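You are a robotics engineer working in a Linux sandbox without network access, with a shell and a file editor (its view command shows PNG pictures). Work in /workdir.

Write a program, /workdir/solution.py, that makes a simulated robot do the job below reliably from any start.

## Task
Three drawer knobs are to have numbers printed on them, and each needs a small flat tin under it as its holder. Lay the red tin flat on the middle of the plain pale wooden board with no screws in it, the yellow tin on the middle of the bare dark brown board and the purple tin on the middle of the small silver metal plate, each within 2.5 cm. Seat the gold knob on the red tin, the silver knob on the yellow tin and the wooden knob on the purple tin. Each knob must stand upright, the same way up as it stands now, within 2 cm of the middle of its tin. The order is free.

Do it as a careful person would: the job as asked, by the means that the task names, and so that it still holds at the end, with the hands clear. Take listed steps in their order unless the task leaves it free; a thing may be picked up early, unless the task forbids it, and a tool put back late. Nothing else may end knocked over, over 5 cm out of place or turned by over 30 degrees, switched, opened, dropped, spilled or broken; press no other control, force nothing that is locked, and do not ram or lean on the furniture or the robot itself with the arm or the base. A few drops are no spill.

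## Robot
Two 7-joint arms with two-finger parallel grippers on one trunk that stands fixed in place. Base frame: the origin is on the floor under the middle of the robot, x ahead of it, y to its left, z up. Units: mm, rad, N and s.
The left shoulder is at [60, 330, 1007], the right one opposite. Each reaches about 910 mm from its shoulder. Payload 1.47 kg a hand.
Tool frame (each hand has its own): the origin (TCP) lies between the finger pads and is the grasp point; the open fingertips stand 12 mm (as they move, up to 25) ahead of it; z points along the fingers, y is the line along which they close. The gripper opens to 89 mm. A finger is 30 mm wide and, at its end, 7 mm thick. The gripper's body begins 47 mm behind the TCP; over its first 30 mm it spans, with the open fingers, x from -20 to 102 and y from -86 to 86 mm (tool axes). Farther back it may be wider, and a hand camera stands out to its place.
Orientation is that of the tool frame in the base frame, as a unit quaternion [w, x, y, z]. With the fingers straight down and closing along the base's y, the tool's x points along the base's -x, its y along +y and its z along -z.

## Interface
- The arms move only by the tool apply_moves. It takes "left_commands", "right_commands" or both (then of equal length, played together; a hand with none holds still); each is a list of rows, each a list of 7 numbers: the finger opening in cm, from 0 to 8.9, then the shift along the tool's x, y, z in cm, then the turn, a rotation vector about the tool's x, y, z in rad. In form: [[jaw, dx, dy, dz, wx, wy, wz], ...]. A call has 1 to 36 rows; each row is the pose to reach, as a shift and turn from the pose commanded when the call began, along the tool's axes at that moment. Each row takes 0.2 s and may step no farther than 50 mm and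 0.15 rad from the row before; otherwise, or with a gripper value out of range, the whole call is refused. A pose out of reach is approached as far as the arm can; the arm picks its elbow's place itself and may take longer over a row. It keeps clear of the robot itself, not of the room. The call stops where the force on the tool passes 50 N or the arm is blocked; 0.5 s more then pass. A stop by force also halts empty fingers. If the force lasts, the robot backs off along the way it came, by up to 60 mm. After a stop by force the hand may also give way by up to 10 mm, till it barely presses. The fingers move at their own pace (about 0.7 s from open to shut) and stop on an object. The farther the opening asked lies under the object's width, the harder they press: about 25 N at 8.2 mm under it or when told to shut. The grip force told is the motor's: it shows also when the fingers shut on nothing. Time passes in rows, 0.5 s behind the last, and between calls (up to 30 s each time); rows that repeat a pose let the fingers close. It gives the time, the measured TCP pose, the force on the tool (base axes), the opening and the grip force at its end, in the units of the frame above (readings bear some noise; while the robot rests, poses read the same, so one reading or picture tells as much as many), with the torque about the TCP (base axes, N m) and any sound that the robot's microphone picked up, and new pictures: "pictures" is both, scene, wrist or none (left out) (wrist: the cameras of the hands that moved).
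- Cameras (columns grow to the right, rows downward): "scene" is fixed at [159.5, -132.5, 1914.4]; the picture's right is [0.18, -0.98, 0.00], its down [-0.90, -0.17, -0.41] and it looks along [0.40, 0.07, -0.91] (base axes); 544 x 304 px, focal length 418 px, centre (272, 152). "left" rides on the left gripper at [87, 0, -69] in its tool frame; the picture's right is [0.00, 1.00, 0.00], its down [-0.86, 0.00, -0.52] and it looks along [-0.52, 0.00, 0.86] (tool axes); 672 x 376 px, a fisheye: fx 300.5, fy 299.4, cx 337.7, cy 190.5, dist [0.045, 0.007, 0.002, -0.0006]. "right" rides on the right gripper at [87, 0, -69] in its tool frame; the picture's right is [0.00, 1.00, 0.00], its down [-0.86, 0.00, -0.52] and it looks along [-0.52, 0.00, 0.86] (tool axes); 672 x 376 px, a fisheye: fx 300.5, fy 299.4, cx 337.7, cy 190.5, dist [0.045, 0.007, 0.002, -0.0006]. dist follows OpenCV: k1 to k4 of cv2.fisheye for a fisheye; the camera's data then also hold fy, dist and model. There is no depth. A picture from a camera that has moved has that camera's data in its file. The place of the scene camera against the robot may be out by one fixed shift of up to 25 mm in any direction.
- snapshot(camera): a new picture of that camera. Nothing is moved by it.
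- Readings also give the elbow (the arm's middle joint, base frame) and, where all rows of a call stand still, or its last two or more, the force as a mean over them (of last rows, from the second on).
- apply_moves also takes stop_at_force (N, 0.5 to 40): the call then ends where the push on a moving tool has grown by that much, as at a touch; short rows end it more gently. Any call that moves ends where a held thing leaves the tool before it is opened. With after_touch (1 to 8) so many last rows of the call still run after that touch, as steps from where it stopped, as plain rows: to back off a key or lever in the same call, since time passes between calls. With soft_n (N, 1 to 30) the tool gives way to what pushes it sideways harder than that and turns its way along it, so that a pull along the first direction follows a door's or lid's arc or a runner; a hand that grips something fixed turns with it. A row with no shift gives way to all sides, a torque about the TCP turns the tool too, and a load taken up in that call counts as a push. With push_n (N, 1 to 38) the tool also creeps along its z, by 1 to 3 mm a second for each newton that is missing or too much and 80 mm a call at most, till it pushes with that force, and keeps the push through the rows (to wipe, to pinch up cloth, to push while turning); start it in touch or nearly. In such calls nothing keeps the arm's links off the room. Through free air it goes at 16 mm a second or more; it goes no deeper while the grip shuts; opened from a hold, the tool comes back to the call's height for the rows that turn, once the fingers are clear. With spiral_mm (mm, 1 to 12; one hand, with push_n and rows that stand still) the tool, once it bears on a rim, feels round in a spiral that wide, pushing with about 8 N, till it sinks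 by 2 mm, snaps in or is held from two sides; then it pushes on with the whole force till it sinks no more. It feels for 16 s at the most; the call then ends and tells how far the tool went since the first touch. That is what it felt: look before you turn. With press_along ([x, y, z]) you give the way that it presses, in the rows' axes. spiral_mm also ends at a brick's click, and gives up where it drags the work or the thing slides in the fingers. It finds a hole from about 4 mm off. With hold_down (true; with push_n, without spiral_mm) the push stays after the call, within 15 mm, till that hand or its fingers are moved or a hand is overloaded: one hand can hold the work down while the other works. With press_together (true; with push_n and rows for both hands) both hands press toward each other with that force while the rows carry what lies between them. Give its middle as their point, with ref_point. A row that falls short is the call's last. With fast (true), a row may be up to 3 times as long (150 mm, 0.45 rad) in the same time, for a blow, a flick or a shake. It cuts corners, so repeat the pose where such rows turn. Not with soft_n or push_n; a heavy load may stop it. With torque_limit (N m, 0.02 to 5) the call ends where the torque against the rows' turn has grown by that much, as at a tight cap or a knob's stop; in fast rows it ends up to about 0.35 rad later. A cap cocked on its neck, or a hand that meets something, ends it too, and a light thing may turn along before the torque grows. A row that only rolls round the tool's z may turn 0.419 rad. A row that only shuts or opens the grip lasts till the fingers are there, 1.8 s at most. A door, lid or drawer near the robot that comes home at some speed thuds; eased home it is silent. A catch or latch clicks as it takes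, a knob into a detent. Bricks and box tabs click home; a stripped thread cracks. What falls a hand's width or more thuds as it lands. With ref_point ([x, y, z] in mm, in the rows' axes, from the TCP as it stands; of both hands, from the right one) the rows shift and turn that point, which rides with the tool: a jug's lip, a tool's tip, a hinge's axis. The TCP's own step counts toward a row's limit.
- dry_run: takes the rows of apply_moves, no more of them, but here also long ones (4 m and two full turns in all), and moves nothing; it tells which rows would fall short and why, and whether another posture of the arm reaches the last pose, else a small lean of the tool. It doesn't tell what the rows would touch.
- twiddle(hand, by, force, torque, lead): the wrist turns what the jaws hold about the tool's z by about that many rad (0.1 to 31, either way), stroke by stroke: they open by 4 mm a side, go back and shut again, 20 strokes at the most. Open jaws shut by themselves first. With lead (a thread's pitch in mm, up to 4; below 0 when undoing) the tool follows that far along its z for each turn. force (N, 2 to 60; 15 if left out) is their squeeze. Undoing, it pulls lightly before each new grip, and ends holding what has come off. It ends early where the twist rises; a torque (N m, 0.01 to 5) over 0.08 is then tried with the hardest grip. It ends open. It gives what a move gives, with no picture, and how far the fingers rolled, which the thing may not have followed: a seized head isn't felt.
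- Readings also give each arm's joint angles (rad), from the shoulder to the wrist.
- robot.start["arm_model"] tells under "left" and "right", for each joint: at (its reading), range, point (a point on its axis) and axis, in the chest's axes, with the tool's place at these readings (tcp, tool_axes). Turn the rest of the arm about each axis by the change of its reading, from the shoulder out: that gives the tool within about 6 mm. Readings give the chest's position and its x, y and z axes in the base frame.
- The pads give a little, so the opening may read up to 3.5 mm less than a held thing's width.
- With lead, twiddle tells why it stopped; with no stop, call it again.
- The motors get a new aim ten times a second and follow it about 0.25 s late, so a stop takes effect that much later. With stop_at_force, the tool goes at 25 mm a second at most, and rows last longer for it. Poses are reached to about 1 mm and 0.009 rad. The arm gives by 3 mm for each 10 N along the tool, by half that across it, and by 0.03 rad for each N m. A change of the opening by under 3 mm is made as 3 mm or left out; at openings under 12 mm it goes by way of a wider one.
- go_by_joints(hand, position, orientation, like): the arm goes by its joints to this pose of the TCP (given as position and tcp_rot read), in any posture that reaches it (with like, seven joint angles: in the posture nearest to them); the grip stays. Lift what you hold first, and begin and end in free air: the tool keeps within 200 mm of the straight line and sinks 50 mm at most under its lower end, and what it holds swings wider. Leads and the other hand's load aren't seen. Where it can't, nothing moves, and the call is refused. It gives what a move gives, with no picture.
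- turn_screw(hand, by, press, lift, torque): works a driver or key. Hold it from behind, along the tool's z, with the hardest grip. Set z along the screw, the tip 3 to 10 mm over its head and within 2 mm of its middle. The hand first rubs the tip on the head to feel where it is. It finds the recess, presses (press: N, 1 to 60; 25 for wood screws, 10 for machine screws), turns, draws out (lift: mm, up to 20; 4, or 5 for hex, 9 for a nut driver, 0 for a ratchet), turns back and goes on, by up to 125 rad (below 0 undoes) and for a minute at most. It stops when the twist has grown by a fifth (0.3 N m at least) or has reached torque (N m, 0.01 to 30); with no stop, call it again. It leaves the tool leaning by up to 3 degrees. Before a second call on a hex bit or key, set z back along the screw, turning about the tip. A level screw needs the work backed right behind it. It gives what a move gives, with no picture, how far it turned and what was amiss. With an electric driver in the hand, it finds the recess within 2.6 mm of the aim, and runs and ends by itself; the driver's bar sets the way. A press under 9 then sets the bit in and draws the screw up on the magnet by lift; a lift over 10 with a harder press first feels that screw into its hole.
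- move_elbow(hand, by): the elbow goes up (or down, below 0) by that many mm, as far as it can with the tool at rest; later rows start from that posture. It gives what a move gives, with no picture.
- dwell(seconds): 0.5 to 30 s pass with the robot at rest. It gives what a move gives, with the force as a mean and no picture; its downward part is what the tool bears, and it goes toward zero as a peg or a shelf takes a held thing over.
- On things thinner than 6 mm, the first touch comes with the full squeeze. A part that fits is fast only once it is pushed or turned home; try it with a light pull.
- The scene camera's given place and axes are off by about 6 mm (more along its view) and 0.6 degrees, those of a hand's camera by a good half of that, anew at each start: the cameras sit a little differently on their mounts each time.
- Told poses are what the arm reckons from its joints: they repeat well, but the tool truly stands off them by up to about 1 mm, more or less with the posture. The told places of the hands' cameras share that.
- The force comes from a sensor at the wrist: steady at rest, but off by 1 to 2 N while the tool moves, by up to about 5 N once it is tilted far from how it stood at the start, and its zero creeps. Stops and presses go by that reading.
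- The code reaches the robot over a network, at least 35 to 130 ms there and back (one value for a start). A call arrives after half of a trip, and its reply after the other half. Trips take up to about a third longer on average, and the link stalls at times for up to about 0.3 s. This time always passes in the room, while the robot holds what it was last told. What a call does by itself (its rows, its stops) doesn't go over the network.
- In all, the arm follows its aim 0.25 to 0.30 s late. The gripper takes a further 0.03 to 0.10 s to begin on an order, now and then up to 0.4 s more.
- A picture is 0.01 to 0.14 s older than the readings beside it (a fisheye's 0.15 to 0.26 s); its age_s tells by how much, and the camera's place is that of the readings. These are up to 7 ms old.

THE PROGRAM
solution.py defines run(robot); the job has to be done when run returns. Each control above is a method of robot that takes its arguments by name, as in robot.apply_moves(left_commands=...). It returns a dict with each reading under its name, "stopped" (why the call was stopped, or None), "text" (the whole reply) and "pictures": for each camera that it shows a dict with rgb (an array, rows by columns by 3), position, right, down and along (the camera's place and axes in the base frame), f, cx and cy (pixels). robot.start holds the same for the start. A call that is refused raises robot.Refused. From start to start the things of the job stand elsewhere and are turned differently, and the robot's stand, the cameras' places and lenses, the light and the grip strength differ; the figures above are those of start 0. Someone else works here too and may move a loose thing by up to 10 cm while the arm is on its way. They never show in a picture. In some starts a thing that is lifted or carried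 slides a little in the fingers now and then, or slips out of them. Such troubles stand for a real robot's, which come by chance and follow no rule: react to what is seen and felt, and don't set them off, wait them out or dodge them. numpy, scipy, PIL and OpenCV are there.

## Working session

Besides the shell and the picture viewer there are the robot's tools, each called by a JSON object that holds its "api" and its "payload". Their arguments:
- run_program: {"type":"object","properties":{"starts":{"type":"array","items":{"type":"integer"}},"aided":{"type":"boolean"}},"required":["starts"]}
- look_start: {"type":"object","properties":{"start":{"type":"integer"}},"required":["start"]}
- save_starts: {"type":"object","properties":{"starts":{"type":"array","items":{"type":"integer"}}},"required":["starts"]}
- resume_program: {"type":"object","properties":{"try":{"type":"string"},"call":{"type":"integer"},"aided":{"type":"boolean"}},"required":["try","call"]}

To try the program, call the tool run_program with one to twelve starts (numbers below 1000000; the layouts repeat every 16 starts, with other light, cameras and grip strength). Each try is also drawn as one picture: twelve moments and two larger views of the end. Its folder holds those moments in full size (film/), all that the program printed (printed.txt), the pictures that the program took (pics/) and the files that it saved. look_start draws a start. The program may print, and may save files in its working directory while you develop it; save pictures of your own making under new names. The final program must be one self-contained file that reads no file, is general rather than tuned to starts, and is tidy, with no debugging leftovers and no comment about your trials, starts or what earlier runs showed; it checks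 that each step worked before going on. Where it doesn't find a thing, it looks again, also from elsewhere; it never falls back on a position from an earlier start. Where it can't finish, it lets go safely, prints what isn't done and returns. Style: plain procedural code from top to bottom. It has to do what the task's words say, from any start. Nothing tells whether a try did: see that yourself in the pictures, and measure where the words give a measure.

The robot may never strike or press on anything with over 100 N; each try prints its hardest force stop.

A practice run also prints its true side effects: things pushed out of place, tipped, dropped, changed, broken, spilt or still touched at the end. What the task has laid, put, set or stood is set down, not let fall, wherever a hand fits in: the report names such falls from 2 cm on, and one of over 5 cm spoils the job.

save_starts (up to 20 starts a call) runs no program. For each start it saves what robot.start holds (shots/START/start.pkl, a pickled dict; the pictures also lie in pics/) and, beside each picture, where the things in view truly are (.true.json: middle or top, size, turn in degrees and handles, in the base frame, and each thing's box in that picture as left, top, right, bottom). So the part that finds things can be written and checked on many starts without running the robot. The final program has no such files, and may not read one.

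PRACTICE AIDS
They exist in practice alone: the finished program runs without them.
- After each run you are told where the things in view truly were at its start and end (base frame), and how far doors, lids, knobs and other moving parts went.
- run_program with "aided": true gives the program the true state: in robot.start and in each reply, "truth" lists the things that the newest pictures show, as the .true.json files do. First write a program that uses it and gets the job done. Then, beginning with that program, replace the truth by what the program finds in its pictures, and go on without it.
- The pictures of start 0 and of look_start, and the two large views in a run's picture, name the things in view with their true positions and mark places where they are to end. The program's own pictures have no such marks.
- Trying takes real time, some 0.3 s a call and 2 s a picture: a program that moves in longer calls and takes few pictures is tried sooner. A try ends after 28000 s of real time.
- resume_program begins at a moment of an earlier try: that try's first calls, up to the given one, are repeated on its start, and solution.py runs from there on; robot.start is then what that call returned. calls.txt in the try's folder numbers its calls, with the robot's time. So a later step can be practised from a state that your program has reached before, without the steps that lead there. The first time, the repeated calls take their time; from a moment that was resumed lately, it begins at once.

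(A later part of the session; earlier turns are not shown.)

```bash
cd /workdir && ls && wc -l src/*.py && cat build.sh && cat src/0_head.py src/1_pictures.py src/2_shapes.py
```

```text
aided_find.py
base.py
build.sh
cal.npy
cam.py
crops.py
data.py
dev.py
exp_tip.py
mont.py
pics
runs
shots
simplan.py
slices.py
solution.py
src
src_v1
start0
test_find.py
test_pose.py
v
   65 src/0_head.py
   83 src/1_pictures.py
   82 src/2_shapes.py
  218 src/3_find.py
   68 src/4_space.py
  120 src/5_arm.py
   98 src/6_grips.py
  225 src/7_job.py
  959 total
cat src/[0-9]*_*.py > solution.py
[ "$1" = dev ] && printf '\n\nimport pickle, copy\nDEV = []\nLOG = []\ndef log(*a): LOG.append(" ".join(map(str, a)))\n' >> solution.py
[ -n "$2" ] && cat "$2" >> solution.py
python3 -c "import solution"
"""Lays three tins on their boards and stands a drawer knob on each tin.

Lengths are in mm and angles in rad, in the base frame unless said otherwise.
A stance is an array (x, y, z, yaw, lean) of a hand: the TCP, the heading of its camera side,
and how far the fingers point toward that side instead of straight down.
"""
from itertools import product

import cv2
import numpy as np
from scipy import ndimage
from scipy.optimize import least_squares
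from scipy.spatial.transform import Rotation

BENCH_Z = 880.0
CLUTTER_HEIGHT = 285.0
UP = np.array([0.0, 0.0, 1.0])
SHOULDERS = {"left": np.array([60.0, 330.0, 1007.0]), "right": np.array([60.0, -330.0, 1007.0])}
OPEN = 89.0
CARRY_HEIGHT = 20.0
LEANS = np.radians([-15, -8, 0, 8, 15, 22, 30])
TURNS = np.radians(np.arange(-150, 151, 15))
LEAN_LIMITS = np.radians([-35, 55])

# A colour is a ramp (0, 1, 1, 0 at these values) for each of: redness, yellowness and brightness against
# the bench's and, to tell pale wood from stains, brightness against the surroundings.
PALE = ((-0.08, -0.035, 0.06, 0.12), (-0.28, -0.2, -0.09, -0.005), (-1.2, -0.8, 8, 9), (-0.27, -0.12, 8, 9))
BROWN = ((-0.14, -0.08, 0.08, 0.16), (-0.48, -0.38, -0.23, -0.08), (-9, -8, -0.3, 0.0))
GREY = ((-0.42, -0.32, -0.19, -0.04), (-0.68, -0.56, -0.34, -0.1), (-1.0, -0.65, 8, 9))
RED = ((0.15, 0.5, 8, 9), (-0.75, -0.6, -0.1, 0.1), (-9, -8, 8, 9))
YELLOW = ((-0.16, -0.09, 0.2, 0.3), (0.08, 0.5, 8, 9), (-1.0, -0.6, 8, 9))
GOLD = ((-0.16, -0.09, 0.25, 0.35), (0.05, 0.35, 8, 9), (-9, -8, 8, 9))
PURPLE = ((-0.22, -0.08, 0.3, 0.45), (-9, -8, -0.75, -0.45), (-9, -8, 8, 9))

# size: length, width, height. pieces: the convex pieces, each as (height, share of the size) from foot to top.
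# holds: the (height, width) of the part by which a knob is taken when it stands, and when it doesn't.
TIN = dict(kind="tin", size=(62, 46, 14), pieces=[((0, 0.98), (14, 0.98))])
LABEL = np.array([0.82, 0.48, 1.0])
METAL_KNOB = dict(kind="knob", size=(33, 33, 29), holds=((27.5, 21), (5.5, 33)),
                  pieces=[((0, 0.97), (10, 1)), ((10, 0.4), (26, 0.4)), ((26, 0.64), (29, 0.64))])
THINGS = {
    "pale board": dict(kind="board", size=(220, 100, 30), colour=PALE, pieces=[((0, 1), (30, 1))]),
    "dark board": dict(kind="board", size=(180, 120, 25), colour=BROWN, pieces=[((0, 1), (25, 1))]),
    "metal plate": dict(kind="board", size=(100, 60, 12), colour=GREY, pieces=[((10, 1), (12, 1))]),
    "red tin": dict(TIN, colour=RED),
    "yellow tin": dict(TIN, colour=YELLOW),
    "purple tin": dict(TIN, colour=PURPLE),
    "gold knob": dict(METAL_KNOB, colour=GOLD),
    "silver knob": dict(METAL_KNOB, colour=GREY),
    "wooden knob": dict(kind="knob", size=(29.5, 29.5, 26), colour=PALE, holds=((19.5, 29.5), (19.5, 29.5)),
                        pieces=[((0, 0.54), (16, 0.54)), ((15, 0.9), (18, 1), (23, 1), (26, 0.5))]),
}
ALIKE = {"wooden knob": "pale board", "silver knob": "metal plate", "gold knob": "yellow tin", "yellow tin": "gold knob"}
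KINDS = ["board", "tin", "knob"]
GOALS = {
    "red tin": "pale board", "yellow tin": "dark board", "purple tin": "metal plate",
    "gold knob": "red tin", "silver knob": "yellow tin", "wooden knob": "purple tin",
}

# Balls (x, y, z, radius in the tool frame) that cover the gripper's body, its camera and the wrist.
HAND_BALLS = [(0, -26, -72, 32), (0, 0, -72, 32), (0, 26, -72, 32), (0, -20, -105, 36), (0, 20, -105, 36),
              (-45, 0, -105, 24), (0, 0, -150, 42), (0, 0, -195, 45), (0, 0, -245, 48),
              (87, 0, -69, 25), (55, 0, -90, 14)]
# The ends of the open fingers along the right, down and viewing axes of their hand's camera.
FINGER_ENDS = np.array([[-48.8, 25.6, 105.0], [49.2, 25.6, 105.0]])


# ---------------------------------------------------------------- pictures

def wrap(angle, period=2 * np.pi):
    return (angle + period / 2) % period - period / 2


def heading(angle):
    return np.array([np.cos(angle), np.sin(angle), 0.0])


def least(options):
    """Of tuples that begin with a cost, the cheapest."""
    return min(options, key=lambda option: option[0])


def project(view, points):
    """Pixel (column, row) of each point."""
    ray = np.asarray(points, float) - view["position"]
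    x, y, z = ray @ view["right"], ray @ view["down"], ray @ view["along"]
    if view.get("model") == "fisheye":
        radius = np.hypot(x, y) + 1e-9
        angle = np.arctan2(radius, z)
        scale = angle * np.polyval([*view["dist"][::-1], 1.0], angle ** 2) / radius
        scale = np.where(angle < 1.4, scale, 1e3)
    else:
        scale = 1.0 / np.maximum(z, 1e-3)
    return np.stack([view["cx"] + view["f"] * x * scale,
                     view["cy"] + view.get("fy", view["f"]) * y * scale], -1)


def sample(view, image, points):
    """Values of an image of the view at the points (a grid of them); NaN outside the picture."""
    pixel = np.clip(project(view, points), -9, 9999).astype(np.float32)
    return cv2.remap(image, pixel[..., 0], pixel[..., 1], cv2.INTER_LINEAR, borderValue=(np.nan,) * 4)


def level_grid(xs, ys, z):
    return np.stack(np.broadcast_arrays(xs[:, None], ys[None, :], z), -1)


def log_colours(rgb):
    """Per pixel: redness, yellowness and brightness, as logarithms so that shade leaves the first two alone."""
    red, green, blue = cv2.split(np.log(cv2.GaussianBlur(rgb.astype(np.float32), (0, 0), 0.8) + 4))
    return cv2.merge([red - green, green - blue, green])


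def bench_colour(colours):
    """The commonest wood-like colour of a picture."""
    pixels = colours.reshape(-1, 3)
    wood = pixels[(abs(pixels[:, 0] - 0.25) < 0.2) & (abs(pixels[:, 1] - 0.52) < 0.24) & (pixels[:, 2] > 3.8)]
    colour = np.median(wood, axis=0)
    for _ in range(6):
        colour = np.median(wood[np.hypot(*(wood - colour)[:, :2].T) < 0.07], axis=0)
    return colour


def is_bench(colours):
    return (abs(colours[..., 0]) < 0.07) & (abs(colours[..., 1] - colours[..., 0] - 0.03) < 0.1)


def likeness(colours, colour):
    """0 to 1 for each pixel: how well it has this colour."""
    ramps = [np.interp(colours[..., k], knots, (0, 1, 1, 0)) for k, knots in enumerate(colour)]
    return np.prod(ramps, axis=0).astype(np.float32)


def find_front_edge(view):
    """The bench's front edge as (direction into the bench, distance from the robot's middle)."""
    grid = level_grid(np.arange(-200.0, 1000, 5), np.arange(-900.0, 900, 5), BENCH_Z)
    points = grid[is_bench(sample(view, view["colours"], grid))]
    best = (0, 0.0, 450.0)
    for angle in np.radians(np.arange(-90, 91)):
        counts, edges = np.histogram(points @ heading(angle), np.arange(150, 801, 5))
        step = np.convolve(counts, [1] * 5 + [-2] * 5, "valid")
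        best = max(best, (step.max(), angle, edges[step.argmax() + 5]))
    return best[1], float(best[2])


def bench_point(job, depth, along):
    """The point of the bench top this far behind its front edge and this far to the left."""
    return heading(job["inward"]) * (job["edge"] + depth) + heading(job["inward"] + np.pi / 2) * along + UP * BENCH_Z


# ---------------------------------------------------------------- shapes of the hand and the things

def tool_axes(yaw, lean):
    along = heading(yaw) * np.sin(lean) - UP * np.cos(lean)
    side = heading(yaw) * np.cos(lean) + UP * np.sin(lean)
    return np.column_stack([side, heading(yaw - np.pi / 2), along])


def tip_reach(opening):
    """How far the fingertips stand ahead of the TCP; they swing on 55 mm links."""
    return np.sqrt(55.0 ** 2 - (opening / 2 - 10) ** 2) - 29.6


def finger_balls(opening):
    half, tip = opening / 2, tip_reach(opening)
    balls = [(x, half + out, tip - back, radius)
             for out, back, radius in ((4, 4, 4), (5, 16, 5), (7, 30, 7)) for x in (-11, 0, 11)]
    balls += [(0, half + 16, tip - 45, 15), (0, half + 27, tip - 65, 15)]
    return [(x, y * side, z, radius) for x, y, z, radius in balls for side in (-1, 1)]


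def top_of(thing):
    return thing["at"][2] + thing["size"][2]


def middle_of_top(thing):
    return np.array([*thing["at"][:2], top_of(thing)])


def others_than(job, *names):
    return [thing for name, thing in job["things"].items() if name not in names and thing["at"] is not None]


def yawed(angle):
    return np.column_stack([heading(angle), heading(angle + np.pi / 2), UP])


def solid_of(spec):
    """The convex pieces of a thing, each as points about the thing's middle, ring by ring from foot to top."""
    ring = np.array([heading(angle) for angle in np.arange(16) * np.pi / 8])
    if spec["kind"] != "knob":
        ring /= abs(ring).max(axis=1, keepdims=True)
    return [np.vstack([ring * spec["size"] * share / 2 + UP * (level - spec["size"][2] / 2) for level, share in piece])
            for piece in spec["pieces"]]


def pose_of(thing):
    """A thing's middle and its own axes."""
    return thing["lying"] or (thing["at"] + UP * thing["size"][2] / 2, yawed(thing["yaw"]))


def body_of(thing, grow=0.0):
    centre, axes = pose_of(thing)
    return centre + np.vstack(thing["solid"]) * (1 + 2 * grow / np.array(thing["size"])) @ axes.T


def label_of(tin, centre, axes):
    return centre + tin["solid"][0][-16:] * LABEL @ axes.T


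def gap_beside(thing, points):
    """Level distance of points from a thing's outline, below 0 inside it."""
    offset = points - thing["at"]
    if thing["kind"] == "knob":
        return np.hypot(offset[..., 0], offset[..., 1]) - thing["size"][0] / 2
    along = abs(offset @ heading(thing["yaw"])) - thing["size"][0] / 2
    across = abs(offset @ heading(thing["yaw"] + np.pi / 2)) - thing["size"][1] / 2
    return np.hypot(np.maximum(along, 0), np.maximum(across, 0)) + np.minimum(np.maximum(along, across), 0)


def gap_to(thing, points):
    if thing["fallen"]:
        return np.linalg.norm(points - thing["at"] - UP * 0.4 * thing["size"][0], axis=-1) - 0.65 * thing["size"][0]
    beside, above = gap_beside(thing, points), points[..., 2] - top_of(thing)
    return np.hypot(np.maximum(beside, 0), np.maximum(above, 0)) + np.minimum(np.maximum(beside, above), 0)


def paint_hull(image, view, points, value):
    pixels = np.clip(project(view, points), -3000, 3000).astype(np.int32)
    cv2.fillConvexPoly(image, cv2.convexHull(pixels), value)
```

```bash
cd /workdir && cat src/3_find.py src/4_space.py
```

```text
# ---------------------------------------------------------------- finding things

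SLIDING, TUMBLING = [0, 1, 4], [0, 1, 2, 3, 4]


def mounting_error(view, brightest):
    """How far a hand's camera sits from its told place, by where the open fingers stay dark in all its pictures."""
    camera = dict(view, position=np.zeros(3), **dict(zip(("right", "down", "along"), np.eye(3))))
    dark = cv2.morphologyEx((brightest < 75).astype(np.uint8), cv2.MORPH_OPEN, np.ones((3, 3)))
    seen = []
    for corner in project(camera, FINGER_ENDS).astype(int) - (45, 58):
        pixels = np.argwhere(dark[corner[1]:corner[1] + 90, corner[0]:corner[0] + 90])[:, ::-1]
        if len(pixels) == 0:
            return np.zeros(3)
        seen.append(corner + pixels[pixels[:, 1] < pixels[0, 1] + 25].mean(axis=0))
    fit = least_squares(lambda shift: (project(camera, FINGER_ENDS - shift) - seen).ravel(), np.zeros(3))
    if abs(fit.fun).max() > 3 or np.linalg.norm(fit.x) > 11:
        return np.zeros(3)
    return fit.x @ np.array([view["right"], view["down"], view["along"]])


def take_view(job, hand):
    """A picture of a hand's camera in colours relative to the bench's; what the hand hides is NaN."""
    reply = job["robot"].snapshot(camera=hand)
    view = dict(reply["pictures"][hand])
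    position, axes = hand_pose(job, hand)
    DEV.append(dict(view=dict(view), hand=hand, truth=reply.get("truth"), reading={k: v for k, v in job["reading"].items() if k != "pictures"}, load=copy.deepcopy(job["load"]), things=copy.deepcopy(job["things"]), tag=job.get("tag")))
    job["truth"] = reply.get("truth")
    opening = job["reading"][hand + "_opening"]
    if opening > OPEN - 1:
        job["brightest"][hand] = np.maximum(job["brightest"][hand], view["rgb"].max(axis=2))
    view["position"] = view["position"] + mounting_error(view, job["brightest"][hand])
    colours = log_colours(view["rgb"])
    if hand not in job["bench colour"]:
        job["bench colour"][hand] = bench_colour(colours)
    colours -= job["bench colour"][hand]
    window = int(50 * view["f"] / 4 / max(view["position"][2] - BENCH_Z, 100)) * 2 + 1
    surround = cv2.resize(ndimage.median_filter(colours[::4, ::4, 2], window), colours.shape[1::-1])
    hidden = np.zeros(surround.shape, np.uint8)
    for side in (-1, 1):
        for piece in (((-2, -2), (10, -2), (-2, 48), (17, 48)), ((4, 34), (24, 34), (15, 70), (52, 70))):
            corners = [(x, side * (opening / 2 + out), tip_reach(opening) - back) for x in (-18, 18) for out, back in piece]
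            paint_hull(hidden, view, position + np.array(corners) @ axes.T, 1)
    if len(load_points(job, hand)):
        paint_hull(hidden, view, position + load_points(job, hand) @ axes.T, 1)
    view["colours"] = np.dstack([colours, colours[..., 2] - surround])
    view["hidden"] = cv2.dilate(hidden, np.ones((5, 5))) > 0
    rows, columns = np.indices(hidden.shape)
    view["colours"][view["hidden"] | (np.hypot(columns - view["cx"], rows - view["cy"]) > 1.1 * view["f"])] = np.nan
    return view


def own_colour(job, name, view, ramps=4):
    """The likeness of each pixel to a thing's colour; NaN where what shares that colour lies, or what stands on it."""
    thing = job["things"][name]
    likenesses = likeness(view["colours"], thing["colour"][:ramps])
    for key, other in job["things"].items():
        if key == name or other["at"] is None or other["fallen"] or job["load"] and key == job["load"]["name"]:
            continue
        on_top = thing["at"] is not None and other["at"][2] > thing["at"][2] + 5 and gap_beside(thing, other["at"]) < 0
        if on_top or thing["fallen"] and key == ALIKE.get(name):
            paint_hull(likenesses, view, body_of(other, 3), np.nan)
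        elif thing["fallen"] and thing["colour"] == GREY and other["kind"] == "tin":
            paint_hull(likenesses, view, label_of(other, *pose_of(other)), np.nan)
    return likenesses


def template(thing, yaw, cell):
    """A kernel that answers to a thing's outline seen from above: its colour inside, and none just outside."""
    band = 2 * cell + 2
    half = int((np.hypot(*thing["size"][:2]) / 2 + band) / cell) + 1
    steps = np.arange(-half, half + 1) * cell
    points, upright = level_grid(steps, steps, 0.0), dict(thing, at=np.zeros(3), yaw=yaw)
    gap = gap_beside(upright, points)
    inside = np.clip(0.5 - gap / cell, 0, 1)
    outer = (1 - inside) * (gap < band)
    if thing["kind"] == "tin":
        inside *= gap_beside(dict(upright, size=thing["size"] * LABEL), points) > 2
    inner = inside * (gap > -band)
    return (inner / inner.sum() - outer / outer.sum() + 0.4 * inside / inside.sum()).astype(np.float32)


def scan(thing, sights, centre, spans, bonus):
    """The best (score, foot, yaw) for a thing within spans (x, y) of the centre; sights are (view, likeness) pairs."""
    cell, turn = {"board": (4.0, 4), "tin": (2.5, 12), "knob": (2.0, 180)}[thing["kind"]]
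    counts = ((np.array(spans) + thing["size"][0] * 0.6 + 25) / cell).astype(int)
    xs, ys = (np.arange(-count, count + 1) * cell for count in counts)
    grid = level_grid(centre[0] + xs, centre[1] + ys, centre[2] + 0.7 * thing["size"][2])
    total, weight = np.zeros((2, len(xs), len(ys)), np.float32)
    for view, likenesses in sights:
        values = sample(view, likenesses, grid)
        nearness = np.isfinite(values) * (300 / np.linalg.norm(grid - view["position"], axis=-1)) ** 6
        total += np.nan_to_num(values) * nearness
        weight += nearness
    signed = (total / np.maximum(weight, 1e-12) - 0.5) * (weight > 0)
    extra = np.where((abs(xs)[:, None] <= spans[0]) & (abs(ys) <= spans[1]), bonus(grid, centre[2]), -9.0)
    fits = []
    for yaw in np.radians(np.arange(0, 180, turn)):
        score = cv2.filter2D(signed, -1, template(thing, yaw, cell)) + extra
        fits.append((score.max(), np.unravel_index(score.argmax(), score.shape), yaw))
    score, spot, yaw = max(fits)
    return score, np.array([*grid[spot][:2], centre[2]]), yaw


def cut_out(thing, centre, sights):
    """The sights cut down to the surroundings of a thing whose middle is about here."""
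    corners = centre + (0.6 * thing["size"][0] + 15) * np.array([heading(angle) for angle in np.arange(12) * np.pi / 6])
    cuts = []
    for view, likenesses in sights:
        pixels = np.clip(project(view, np.vstack([corners + UP * 20, corners - UP * 20])), 0, likenesses.shape[::-1]).astype(int)
        (left, top), (right, bottom) = pixels.min(axis=0), pixels.max(axis=0)
        if right > left + 8 and bottom > top + 8:
            cuts.append((dict(view, cx=view["cx"] - left, cy=view["cy"] - top), likenesses[top:bottom, left:right]))
    return cuts


def silhouette(thing, centre, axes, view, shape):
    """2 where a picture would show the thing's colour, 1 on its label, 0 around it."""
    mask = np.zeros(shape, np.uint8)
    for piece in thing["solid"]:
        paint_hull(mask, view, centre + piece @ axes.T, 2)
    if thing["kind"] == "tin" and (view["position"] - centre) @ axes[:, 2] > thing["size"][2] / 2:
        paint_hull(mask, view, label_of(thing, centre, axes), 1)
    return mask


def climb(thing, cuts, centre, axes, floor, strides, freedoms):
    """Nudges a thing that rests on this level till its silhouettes cover its colour best: (score, middle, axes, level)."""
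    gains = [np.nan_to_num(likenesses - 0.4) for _, likenesses in cuts]
    nudges = np.vstack([np.eye(5)[freedoms], -np.eye(5)[freedoms]])
    best = (-np.inf, centre, axes, floor)
    for nudge in np.vstack([np.zeros(5)] + [nudges * stride for stride in strides]):
        axes = cv2.Rodrigues(nudge[2:] * 2 / thing["size"][0])[0] @ best[2]
        centre = np.array([*(best[1][:2] + nudge[:2]), floor - (np.vstack(thing["solid"]) @ axes[2]).min()])
        if freedoms == SLIDING:
            centre[2] = floor + thing["size"][2] / 2
        score = sum(gain[silhouette(thing, centre, axes, view, gain.shape) == 2].sum() for (view, _), gain in zip(cuts, gains))
        if score > best[0]:
            best = (score, centre, axes, floor)
    return best


def quality(thing, cuts, centre, axes):
    """0 to 1: how well the colour fills a thing's silhouettes and ends at their outlines."""
    inside, around, area = [[]], [[]], 1
    for view, likenesses in cuts:
        mask = silhouette(thing, centre, axes, view, likenesses.shape)
        distance = cv2.distanceTransform((mask == 0).astype(np.uint8), cv2.DIST_L2, 3)
        inside.append(likenesses[mask == 2])
        around.append(likenesses[(distance > 1) & (distance < 2 + 0.12 * np.sqrt((mask > 0).sum()))])
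        area += (mask == 2).sum()
    inside, around = (values[np.isfinite(values)] for values in (np.concatenate(inside), np.concatenate(around)))
    return inside.sum() / max(len(inside), 0.25 * area) - around.sum() / max(len(around), 1)


def locate(job, name, views, needed, span=140):
    """Looks for a thing round its last place or, with no span, all along the bench; tells whether it was found."""
    thing, inward = job["things"][name], heading(job["inward"])
    last = thing["at"]
    supports = [other for other in others_than(job, name, job["load"] and job["load"]["name"])
                if KINDS.index(other["kind"]) < KINDS.index(thing["kind"]) and not other["fallen"]]
    sights = [(view, own_colour(job, name, view)) for view in views]

    def bonus(grid, foot_z):
        possible = abs(grid @ inward - job["edge"] - 170) < 195
        borne = foot_z == BENCH_Z
        for support in supports:
            gap = gap_beside(support, grid)
            borne = borne | (gap < 3) & (abs(top_of(support) - foot_z) < 1)
            possible &= (gap > -3) | (top_of(support) < foot_z + 1)
        stay = 0 if last is None else 0.04 * np.exp(-np.linalg.norm((grid - last)[..., :2], axis=-1) / 15)
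        return np.where(possible & borne, stay, -9.0)

    if last is None or span is None:
        middle, spans = bench_point(job, 170, 0), 195 * abs(inward[:2]) + 600 * abs(inward[1::-1])
    else:
        middle, spans = last, (span, span)
    areas = [(np.array([*middle[:2], BENCH_Z]), spans)]
    areas += [(middle_of_top(s), (0.6 * s["size"][0],) * 2) for s in supports if gap_beside(s, middle) < max(spans)]
    fits = [(0.0, None, None)]
    for centre, spans in areas:
        score, foot, yaw = scan(thing, sights, centre, spans, bonus)
        if score > 0:
            cuts = cut_out(thing, foot, sorted(sights, key=lambda sight: np.linalg.norm(sight[0]["position"] - foot))[:3])
            _, centre, axes, _ = climb(thing, cuts, foot, yawed(yaw), foot[2], (4, 3, 2, 2, 1, 1, 0.5), SLIDING)
            foot = np.array([*centre[:2], foot[2]])
            fits.append((quality(thing, cuts, centre, axes) + bonus(foot, foot[2]), foot, np.arctan2(axes[1, 0], axes[0, 0])))
    best, foot, yaw = max(fits, key=lambda fit: fit[0])
    thing["quality"] = best
    if best < needed:
        return False
    thing.update(at=foot, yaw=yaw, lying=None)
    return True


def fit_pose(job, name, views):
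    """Finds how a fallen thing lies, from close pictures taken from several sides; tells whether it was found."""
    thing = job["things"][name]
    steps = np.arange(-90, 91, 3.0)
    grids = np.array([level_grid(thing["at"][0] + steps, thing["at"][1] + steps, BENCH_Z + z) for z in range(10, 70, 6)])
    sights = [(view, own_colour(job, name, view)) for view in views]
    agreement = np.prod([[np.nan_to_num(sample(*sight, grid), nan=0.3) for grid in grids] for sight in sights], axis=0)
    blur = thing["size"][0] / 12
    middle = grids[np.unravel_index(ndimage.gaussian_filter(agreement, (1, blur, blur)).argmax(), agreement.shape)]
    cuts = cut_out(thing, middle, [(view, own_colour(job, name, view, ramps=2)) for view in views])
    floors = [BENCH_Z] + [top_of(other) for other in others_than(job, name) if other["kind"] != "knob" and gap_beside(other, middle) < 5]
    postures = [(0, 0), (180, 0), (90, 0), (45, 0)] + [(90, 90), (45, 90), (135, 0), (135, 90)] * (thing["kind"] == "tin")
    fits = [climb(thing, cuts, middle, Rotation.from_euler("ZYZ", (yaw, *posture), degrees=True).as_matrix(), floor, (5, 4, 3), TUMBLING)
            for floor in floors for posture in postures for yaw in range(0, 360 if posture[0] % 180 else 180, 45)]
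    fits = [climb(thing, cuts, *fit[1:], (3, 2, 2, 2, 1, 1, 1, 0.5, 0.5), TUMBLING) for fit in sorted(fits, key=lambda fit: -fit[0])[:8]]
    _, centre, axes, floor = max(fits, key=lambda fit: fit[0])
    thing["quality"] = quality(thing, cuts, centre, axes)
    if thing["quality"] < 0.4:
        return False
    thing.update(at=np.array([*centre[:2], floor]), yaw=np.arctan2(axes[1, 0], axes[0, 0]), lying=(centre, axes))
    return True


# ---------------------------------------------------------------- free space

VOXEL = 10.0
VOXELS = np.stack(np.meshgrid(np.arange(0, 1000, VOXEL), np.arange(-900, 900, VOXEL),
                              BENCH_Z + np.arange(0, CLUTTER_HEIGHT + 80, VOXEL), indexing="ij"), -1)


def leeway(view, mask):
    """For each voxel, by how much the line of sight through it misses the mask's large patches; NaN out of view."""
    blind = np.isnan(view["colours"][..., 0]) & ~view["hidden"]
    _, labels, stats, _ = cv2.connectedComponentsWithStats(
        cv2.morphologyEx((mask & ~blind).astype(np.uint8), cv2.MORPH_OPEN, np.ones((3, 3))))
    apart = (stats[labels, cv2.CC_STAT_AREA] < 1500) | (labels == 0)
    angles = cv2.distanceTransform(apart.astype(np.uint8), cv2.DIST_L2, 5) / view["f"]
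    angles[blind] = np.nan
    angles = sample(view, angles, VOXELS.reshape(len(VOXELS), -1, 3)).reshape(VOXELS.shape[:3])
    return angles * np.linalg.norm(VOXELS - view["position"], axis=-1)


def map_free_space(job, views):
    """Space is free where a camera saw through it to the bare bench, or where none of them saw clutter."""
    inward, edge = heading(job["inward"]), job["edge"]
    height = VOXELS[..., 2] - BENCH_Z
    free = (height < 25) | (height > CLUTTER_HEIGHT) | (VOXELS @ inward < edge + 30)
    least = np.full(free.shape, np.nan)
    for view in views:
        eye, known = view["position"], view["hidden"].astype(np.uint8)
        for thing in others_than(job):
            paint_hull(known, view, body_of(thing, 8), 1)
        landing = eye @ inward + (VOXELS - eye) @ inward * (eye[2] - BENCH_Z) / np.maximum(eye[2] - VOXELS[..., 2], 1)
        free |= (landing < edge + 30) & (VOXELS[..., 2] < eye[2])
        free |= leeway(view, ~is_bench(view["colours"]) & ~view["hidden"]) > 0.7 * VOXEL
        least = np.fmin(least, leeway(view, ~is_bench(view["colours"]) & (known == 0)))
    free |= least > 0.7 * VOXEL
    job["room"] = VOXEL * (ndimage.distance_transform_edt(free) - ndimage.distance_transform_edt(~free))


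def crowding(job, stances, opening, ignore=(), load=()):
    """0 where the hand and its load keep well clear of everything in these stances; it grows fast as they come near."""
    balls = np.array(HAND_BALLS + finger_balls(opening) + [(*point, 5) for point in load])
    centres = np.array([stance[:3] + balls[:, :3] @ tool_axes(*stance[3:]).T for stance in stances])
    cells = np.moveaxis((centres - VOXELS[0, 0, 0]) / VOXEL, -1, 0)
    short = 0.5 * (16 + balls[:, 3] - ndimage.map_coordinates(job["room"], cells, order=1, mode="nearest"))
    short[centres[..., 2] < BENCH_Z + 40] = 0
    for name, thing in job["things"].items():
        if name not in ignore and thing["at"] is not None:
            short = np.maximum(short, 10 + balls[:, 3] - gap_to(thing, centres))
    return (np.maximum(short, 0) ** 2).sum()


def strain(hand, stance):
    """0 where the arm takes this stance with ease; it grows toward the limits of reach and of the wrist's joints."""
    side, _, along = tool_axes(*stance[3:]).T
    flange = stance[:3] - 247 * along - SHOULDERS[hand]
    forearm = flange * [1, 1, 0]
    for _ in range(3):
        outward = forearm - (forearm @ along) * along
        outward /= np.linalg.norm(outward) + 1e-9
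        wrist = flange - 76 * outward
        reach, bearing = np.linalg.norm(wrist), np.arctan2(wrist[1], wrist[0])
        slope = np.arcsin(wrist[2] / reach) - np.arccos(min((reach ** 2 + 34400) / (702 * reach), 1.0)) - 0.22
        forearm = heading(bearing) * np.cos(slope) + UP * np.sin(slope)
    bend = along @ (heading(bearing) * np.sin(slope) - UP * np.cos(slope))
    twist = np.arccos(np.clip(side @ outward, -1, 1))
    return (5 * max(reach - 625, 0) + max(250 - reach, 0) + 200 * max(0.35 - bend, 0)
            + 300 * max(twist - 2.65, 0) + 300 * max(abs(stance[3] - bearing) - 2.65, 0))
```

```bash
cd /workdir && cat src/5_arm.py src/6_grips.py
```

```text
# ---------------------------------------------------------------- moving an arm

def hand_pose(job, hand):
    w, x, y, z = job["reading"][hand + "_tcp_rot"]
    return np.array(job["reading"][hand + "_position"]), Rotation.from_quat([x, y, z, w]).as_matrix()


def bearing_from(hand, point):
    offset = point[:3] - SHOULDERS[hand]
    return np.arctan2(offset[1], offset[0])


def stance_of(job, hand):
    """The present stance, its yaw counted the way round that the last joint stands."""
    position, axes = hand_pose(job, hand)
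    expected = bearing_from(hand, position) + job["reading"][hand + "_joint angles"][6] * (1 if hand == "left" else -1)
    yaw = expected + wrap(np.arctan2(axes[0, 1], -axes[1, 1]) - expected)
    return np.array([*position, yaw, np.arctan2(axes[2, 0], -axes[2, 2])])


def shifted(stance, offset):
    return stance + [*offset, 0, 0]


def steps_along(waypoints, step):
    stances = []
    for start, end in zip(waypoints, waypoints[1:]):
        count = max(np.linalg.norm((end - start)[:3]) / step, np.linalg.norm((end - start)[3:]) / 0.1)
        stances += list(np.linspace(start, end, int(np.ceil(count)) + 1)[1:])
    return stances or waypoints[-1:]


def move(job, hand, waypoints, opening=None, step=30.0, **options):
    """Goes through the waypoints; tells whether the last one was reached without a stop."""
    if opening is not None:
        job["opening"][hand] = opening
    stances = steps_along([stance_of(job, hand), *waypoints], step) + [waypoints[-1]]
    for first in range(0, len(stances), 24):
        position, axes = hand_pose(job, hand)
        batch = stances[first:first + 24]
        rows = [[job["opening"][hand] / 10, *((stance[:3] - position) @ axes / 10),
                 *Rotation.from_matrix(axes.T @ tool_axes(*stance[3:])).as_rotvec()] for stance in batch]
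        job["reading"] = job["robot"].apply_moves(**{hand + "_commands": np.array(rows).tolist()}, **options)
        miss = stance_of(job, hand) - batch[-1]
        if job["reading"]["stopped"] or np.linalg.norm(miss[:3]) > 8 or abs(miss[3:]).max() > 0.04:
            return False
    return True


def set_fingers(job, hand, opening):
    job["opening"][hand] = opening
    job["reading"] = job["robot"].apply_moves(**{hand + "_commands": [[opening / 10, 0, 0, 0, 0, 0, 0]] * 3})
    return job["reading"][hand + "_opening"]


def load_points(job, hand):
    """The outline of what the hand holds, in the tool frame."""
    return job["load"]["points"] if job["load"] and job["load"]["hand"] == hand else []


def untangle(job, hand):
    """Brings an arm whose wrist has flipped over back into the posture it began in, high up in front of the bench."""
    here, rest = stance_of(job, hand), rest_stance(hand)
    front = shifted(here, UP * 40 - heading(job["inward"]) * max(here[:3] @ heading(job["inward"]) - job["edge"], 0))
    move(job, hand, [shifted(here, UP * 40), front, shifted(front, UP * (rest[2] - front[2]))])
    x, y, z, w = Rotation.from_matrix(tool_axes(*rest[3:])).as_quat()
    job["reading"] = job["robot"].go_by_joints(hand=hand, position=rest[:3].tolist(), orientation=[w, x, y, z], like=job["posture"][hand])


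def ways_to(job, start, goal, loaded):
    """Lists of waypoints: straight, higher, nearer the bench's front, with the hand upright between, or rising late."""
    ways = [[goal]]
    leans = (None, 0.1) if max(abs(start[4]), abs(goal[4])) > 0.55 else (None,)
    shares = (None, 1.0, 0.8, 0.6, 0.4) if loaded else (None,)
    for lift, retreat, lean, share in product((0, 20, 45, 80), (-50, 0, 60, 120, 200), leans, shares):
        level = min(start[2], goal[2], BENCH_Z + 150) + lift
        first, last = (shifted(end, UP * max(level - end[2], 0) - heading(job["inward"]) * retreat) for end in (start, goal))
        if lean is not None:
            first[4] = last[4] = lean
        turn = first + (share or 0) * (last - first)
        rise = [shifted(turn, UP * (end[2] - turn[2])) for end in (first, last)] if share else []
        ways.append([first, *rise, last, goal])
    return ways


def travel(job, hand, goal, opening=None):
    """Goes to a stance by the shortest way that stays clear and that keeps a load low and over the bench."""
    load, joints = load_points(job, hand), job["reading"][hand + "_joint angles"]
    if not len(load) and (joints[5] < -0.1 or abs(joints[2]) > 2.2):
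        log("   UNTANGLE", joints)
        untangle(job, hand)
    start = stance_of(job, hand)
    width = job["reading"][hand + "_opening"] if opening is None else opening
    ignore = [job["load"]["name"]] if len(load) else []

    def cost(way):
        stances = np.array(steps_along([start, *way], 15))
        length = np.linalg.norm(np.diff([start, *way], axis=0) * [1, 1, 1, 30, 100], axis=1).sum()
        fall = (stances[:, 2] - min(start[2], goal[2])).sum() + 3 * np.maximum(job["edge"] + 45 - stances[:, :3] @ heading(job["inward"]), 0).sum()
        return (length + 10 * crowding(job, stances, width, ignore, load) + 8 * max(strain(hand, stance) for stance in stances[::2])
                + (fall if len(load) else 0))

    return move(job, hand, min(ways_to(job, start, goal, len(load)), key=cost), opening, step=22.0 if len(load) else 35.0)


def high_stance(job, hand, spot):
    """Over the clutter, with the camera looking straight down, as near the spot as the arm gets."""
    stance = np.array([spot[0], spot[1], BENCH_Z + CLUTTER_HEIGHT + 40, job["inward"], np.radians(30)])
    for _ in range(40):
        if strain(hand, stance) == 0:
            break
        stance = shifted(stance, -10 * heading(bearing_from(hand, stance)))
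    return stance


def rest_stance(hand):
    outward = 1 if hand == "left" else -1
    return np.array([340.0, 400.0 * outward, BENCH_Z + CLUTTER_HEIGHT + 40, 0.0, 0.3])


# ---------------------------------------------------------------- choosing stances

def holds_on(thing, bearing):
    """The ways to pinch a thing as it stands or lies: (point between the fingers, yaw, width)."""
    centre, axes = pose_of(thing)
    if thing["kind"] == "tin":
        slopes = abs(axes[2, :2])
        return [(centre, bearing + wrap(np.arctan2(axes[1, k], axes[0, k]) + turn - bearing), thing["size"][k])
                for k in (0, 1) if slopes[k] < slopes.min() + 0.25 for turn in (-np.pi / 2, np.pi / 2)]
    level, width = thing["holds"][thing["fallen"]]
    turns = TURNS if abs(axes[2, 2]) > 0.85 else wrap(np.arctan2(axes[1, 2], axes[0, 2]) + np.array([0, np.pi]) - bearing)
    return [(centre + axes[:, 2] * (level - thing["size"][2] / 2), bearing + turn, width) for turn in turns]


def looking_stance(stance, loaded):
    """Drawn back from a stance, so that the camera sees the place past the fingers and their load."""
    if loaded:
        return shifted(stance, UP * CARRY_HEIGHT - heading(stance[3]) * 55)
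    return shifted(stance, -tool_axes(*stance[3:])[:, 2] * 70)


def effort(job, name, hand, stance, opening, level, loaded):
    """How hard it is to take or set a thing in this stance, on a surface at this level."""
    ignore = [name] + [key for key, other in job["things"].items() if other["at"] is not None and top_of(other) < level + 3]
    stances = [stance, shifted(stance, UP * 35), looking_stance(stance, False), looking_stance(stance, loaded)]
    return (crowding(job, stances, opening, ignore) + 4 * max(strain(hand, each) for each in stances)
            + 2 * abs(stance[3] - bearing_from(hand, stance)))


def grips_on(job, name, hand, lean):
    """All grips on a thing with this lean; where room is short, also off-centre or shallow ones with less opening."""
    thing, grips = job["things"][name], []
    for point, yaw, width in holds_on(thing, bearing_from(hand, thing["at"])):
        for ahead, depth, spare, penalty in ((0, 14.5, 28, 0), (8, 14.5, 17, 60), (-8, 14.5, 17, 60), (0, 6, 17, 90)):
            tips = point + heading(yaw) * (ahead + 13 * np.sin(lean))
            tips[2] = max(point[2] - depth, thing["at"][2] + 2.5) + 15 * abs(np.sin(lean))
            stance = np.array([*(tips - tool_axes(yaw, lean)[:, 2] * tip_reach(width)), yaw, lean])
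            opening = min(width + spare, OPEN)
            cost = effort(job, name, hand, stance, opening, thing["at"][2], False) + penalty + 0.1 * width
            grips.append(dict(name=name, hand=hand, stance=stance, width=width, opening=opening, cost=cost,
                              points=(body_of(thing)[::2] - stance[:3]) @ tool_axes(yaw, lean)))
            if cost < 80:
                break
    return grips


def setting_stance(grip, foot, yaw, lean):
    """The stance in which a gripped thing comes down on this point."""
    hanging = grip["points"] @ tool_axes(yaw, lean).T
    lowest = min(hanging[:, 2].min(), -tip_reach(grip["width"]) * np.cos(lean) - 15 * abs(np.sin(lean)))
    return np.array([*(foot - hanging.mean(axis=0))[:2], foot[2] - lowest, yaw, lean])


def best_setting(job, grip, foot):
    """The easiest (cost, stance) to set a gripped thing on this point; it stays level as long as the lean is kept."""
    stances = [setting_stance(grip, foot, yaw, grip["stance"][4]) for yaw in bearing_from(grip["hand"], foot) + TURNS]
    return least((effort(job, grip["name"], grip["hand"], stance, min(grip["width"] + 20, OPEN), foot[2], True), stance)
                 for stance in stances)


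def best_grip(job, name, foot=None):
    """The grip of either hand that serves best where a thing is and, if given, where it is to go."""
    grips = [least((grip["cost"], grip) for grip in grips_on(job, name, hand, lean))[1] for hand in SHOULDERS for lean in LEANS]
    return least((grip["cost"] + 8 * abs(grip["stance"][4] - 0.2) + (0 if foot is None else best_setting(job, grip, foot)[0]), grip)
                 for grip in grips)[1]


def turning_place(job, name, hand):
    """The best (cost, spot, yaw) on the bare bench for the hand to lean all the way to either side."""
    near, options = job["things"][name]["at"], []
    for depth in (80, 120, 160):
        for along in np.arange(-480, 481, 40):
            spot = bench_point(job, depth, along)
            cramped = sum(max(60 - gap_beside(other, spot), 0) ** 2 for other in others_than(job, name))
            for yaw in bearing_from(hand, spot) + TURNS[::2]:
                stances = [np.array([*(spot + UP * 28), yaw, lean]) for lean in np.linspace(*LEAN_LIMITS, 3)]
                cost = crowding(job, stances, 70, [name]) + 4 * max(strain(hand, stance) for stance in stances)
                options.append((cost + cramped + 0.2 * np.linalg.norm(spot - near), spot, yaw))
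    return least(options)


def stances_around(job, point):
    """Three (hand, stance) pairs from which the cameras see a point close by and from different sides."""
    options, chosen = [], []
    for hand in SHOULDERS:
        for lean in np.radians([-8, 0, 10, 30, 45]):
            for turn in TURNS[::2]:
                yaw = bearing_from(hand, point) + turn
                side, _, along = tool_axes(yaw, lean).T
                stance = np.array([*(point + UP * 15 - along * 110), yaw, lean])
                cost = crowding(job, [stance], OPEN) + 4 * strain(hand, stance) + 5 * abs(turn) + 30 * (hand != job["working"])
                options.append((cost, hand, stance, 0.44 * side - 0.9 * along))
    for _ in range(3):
        chosen.append(least((cost + sum(300 * max(0.75 - np.linalg.norm(side - other[3]), 0) for other in chosen), hand, stance, side)
                            for cost, hand, stance, side in options))
    return [option[1:3] for option in chosen]
```

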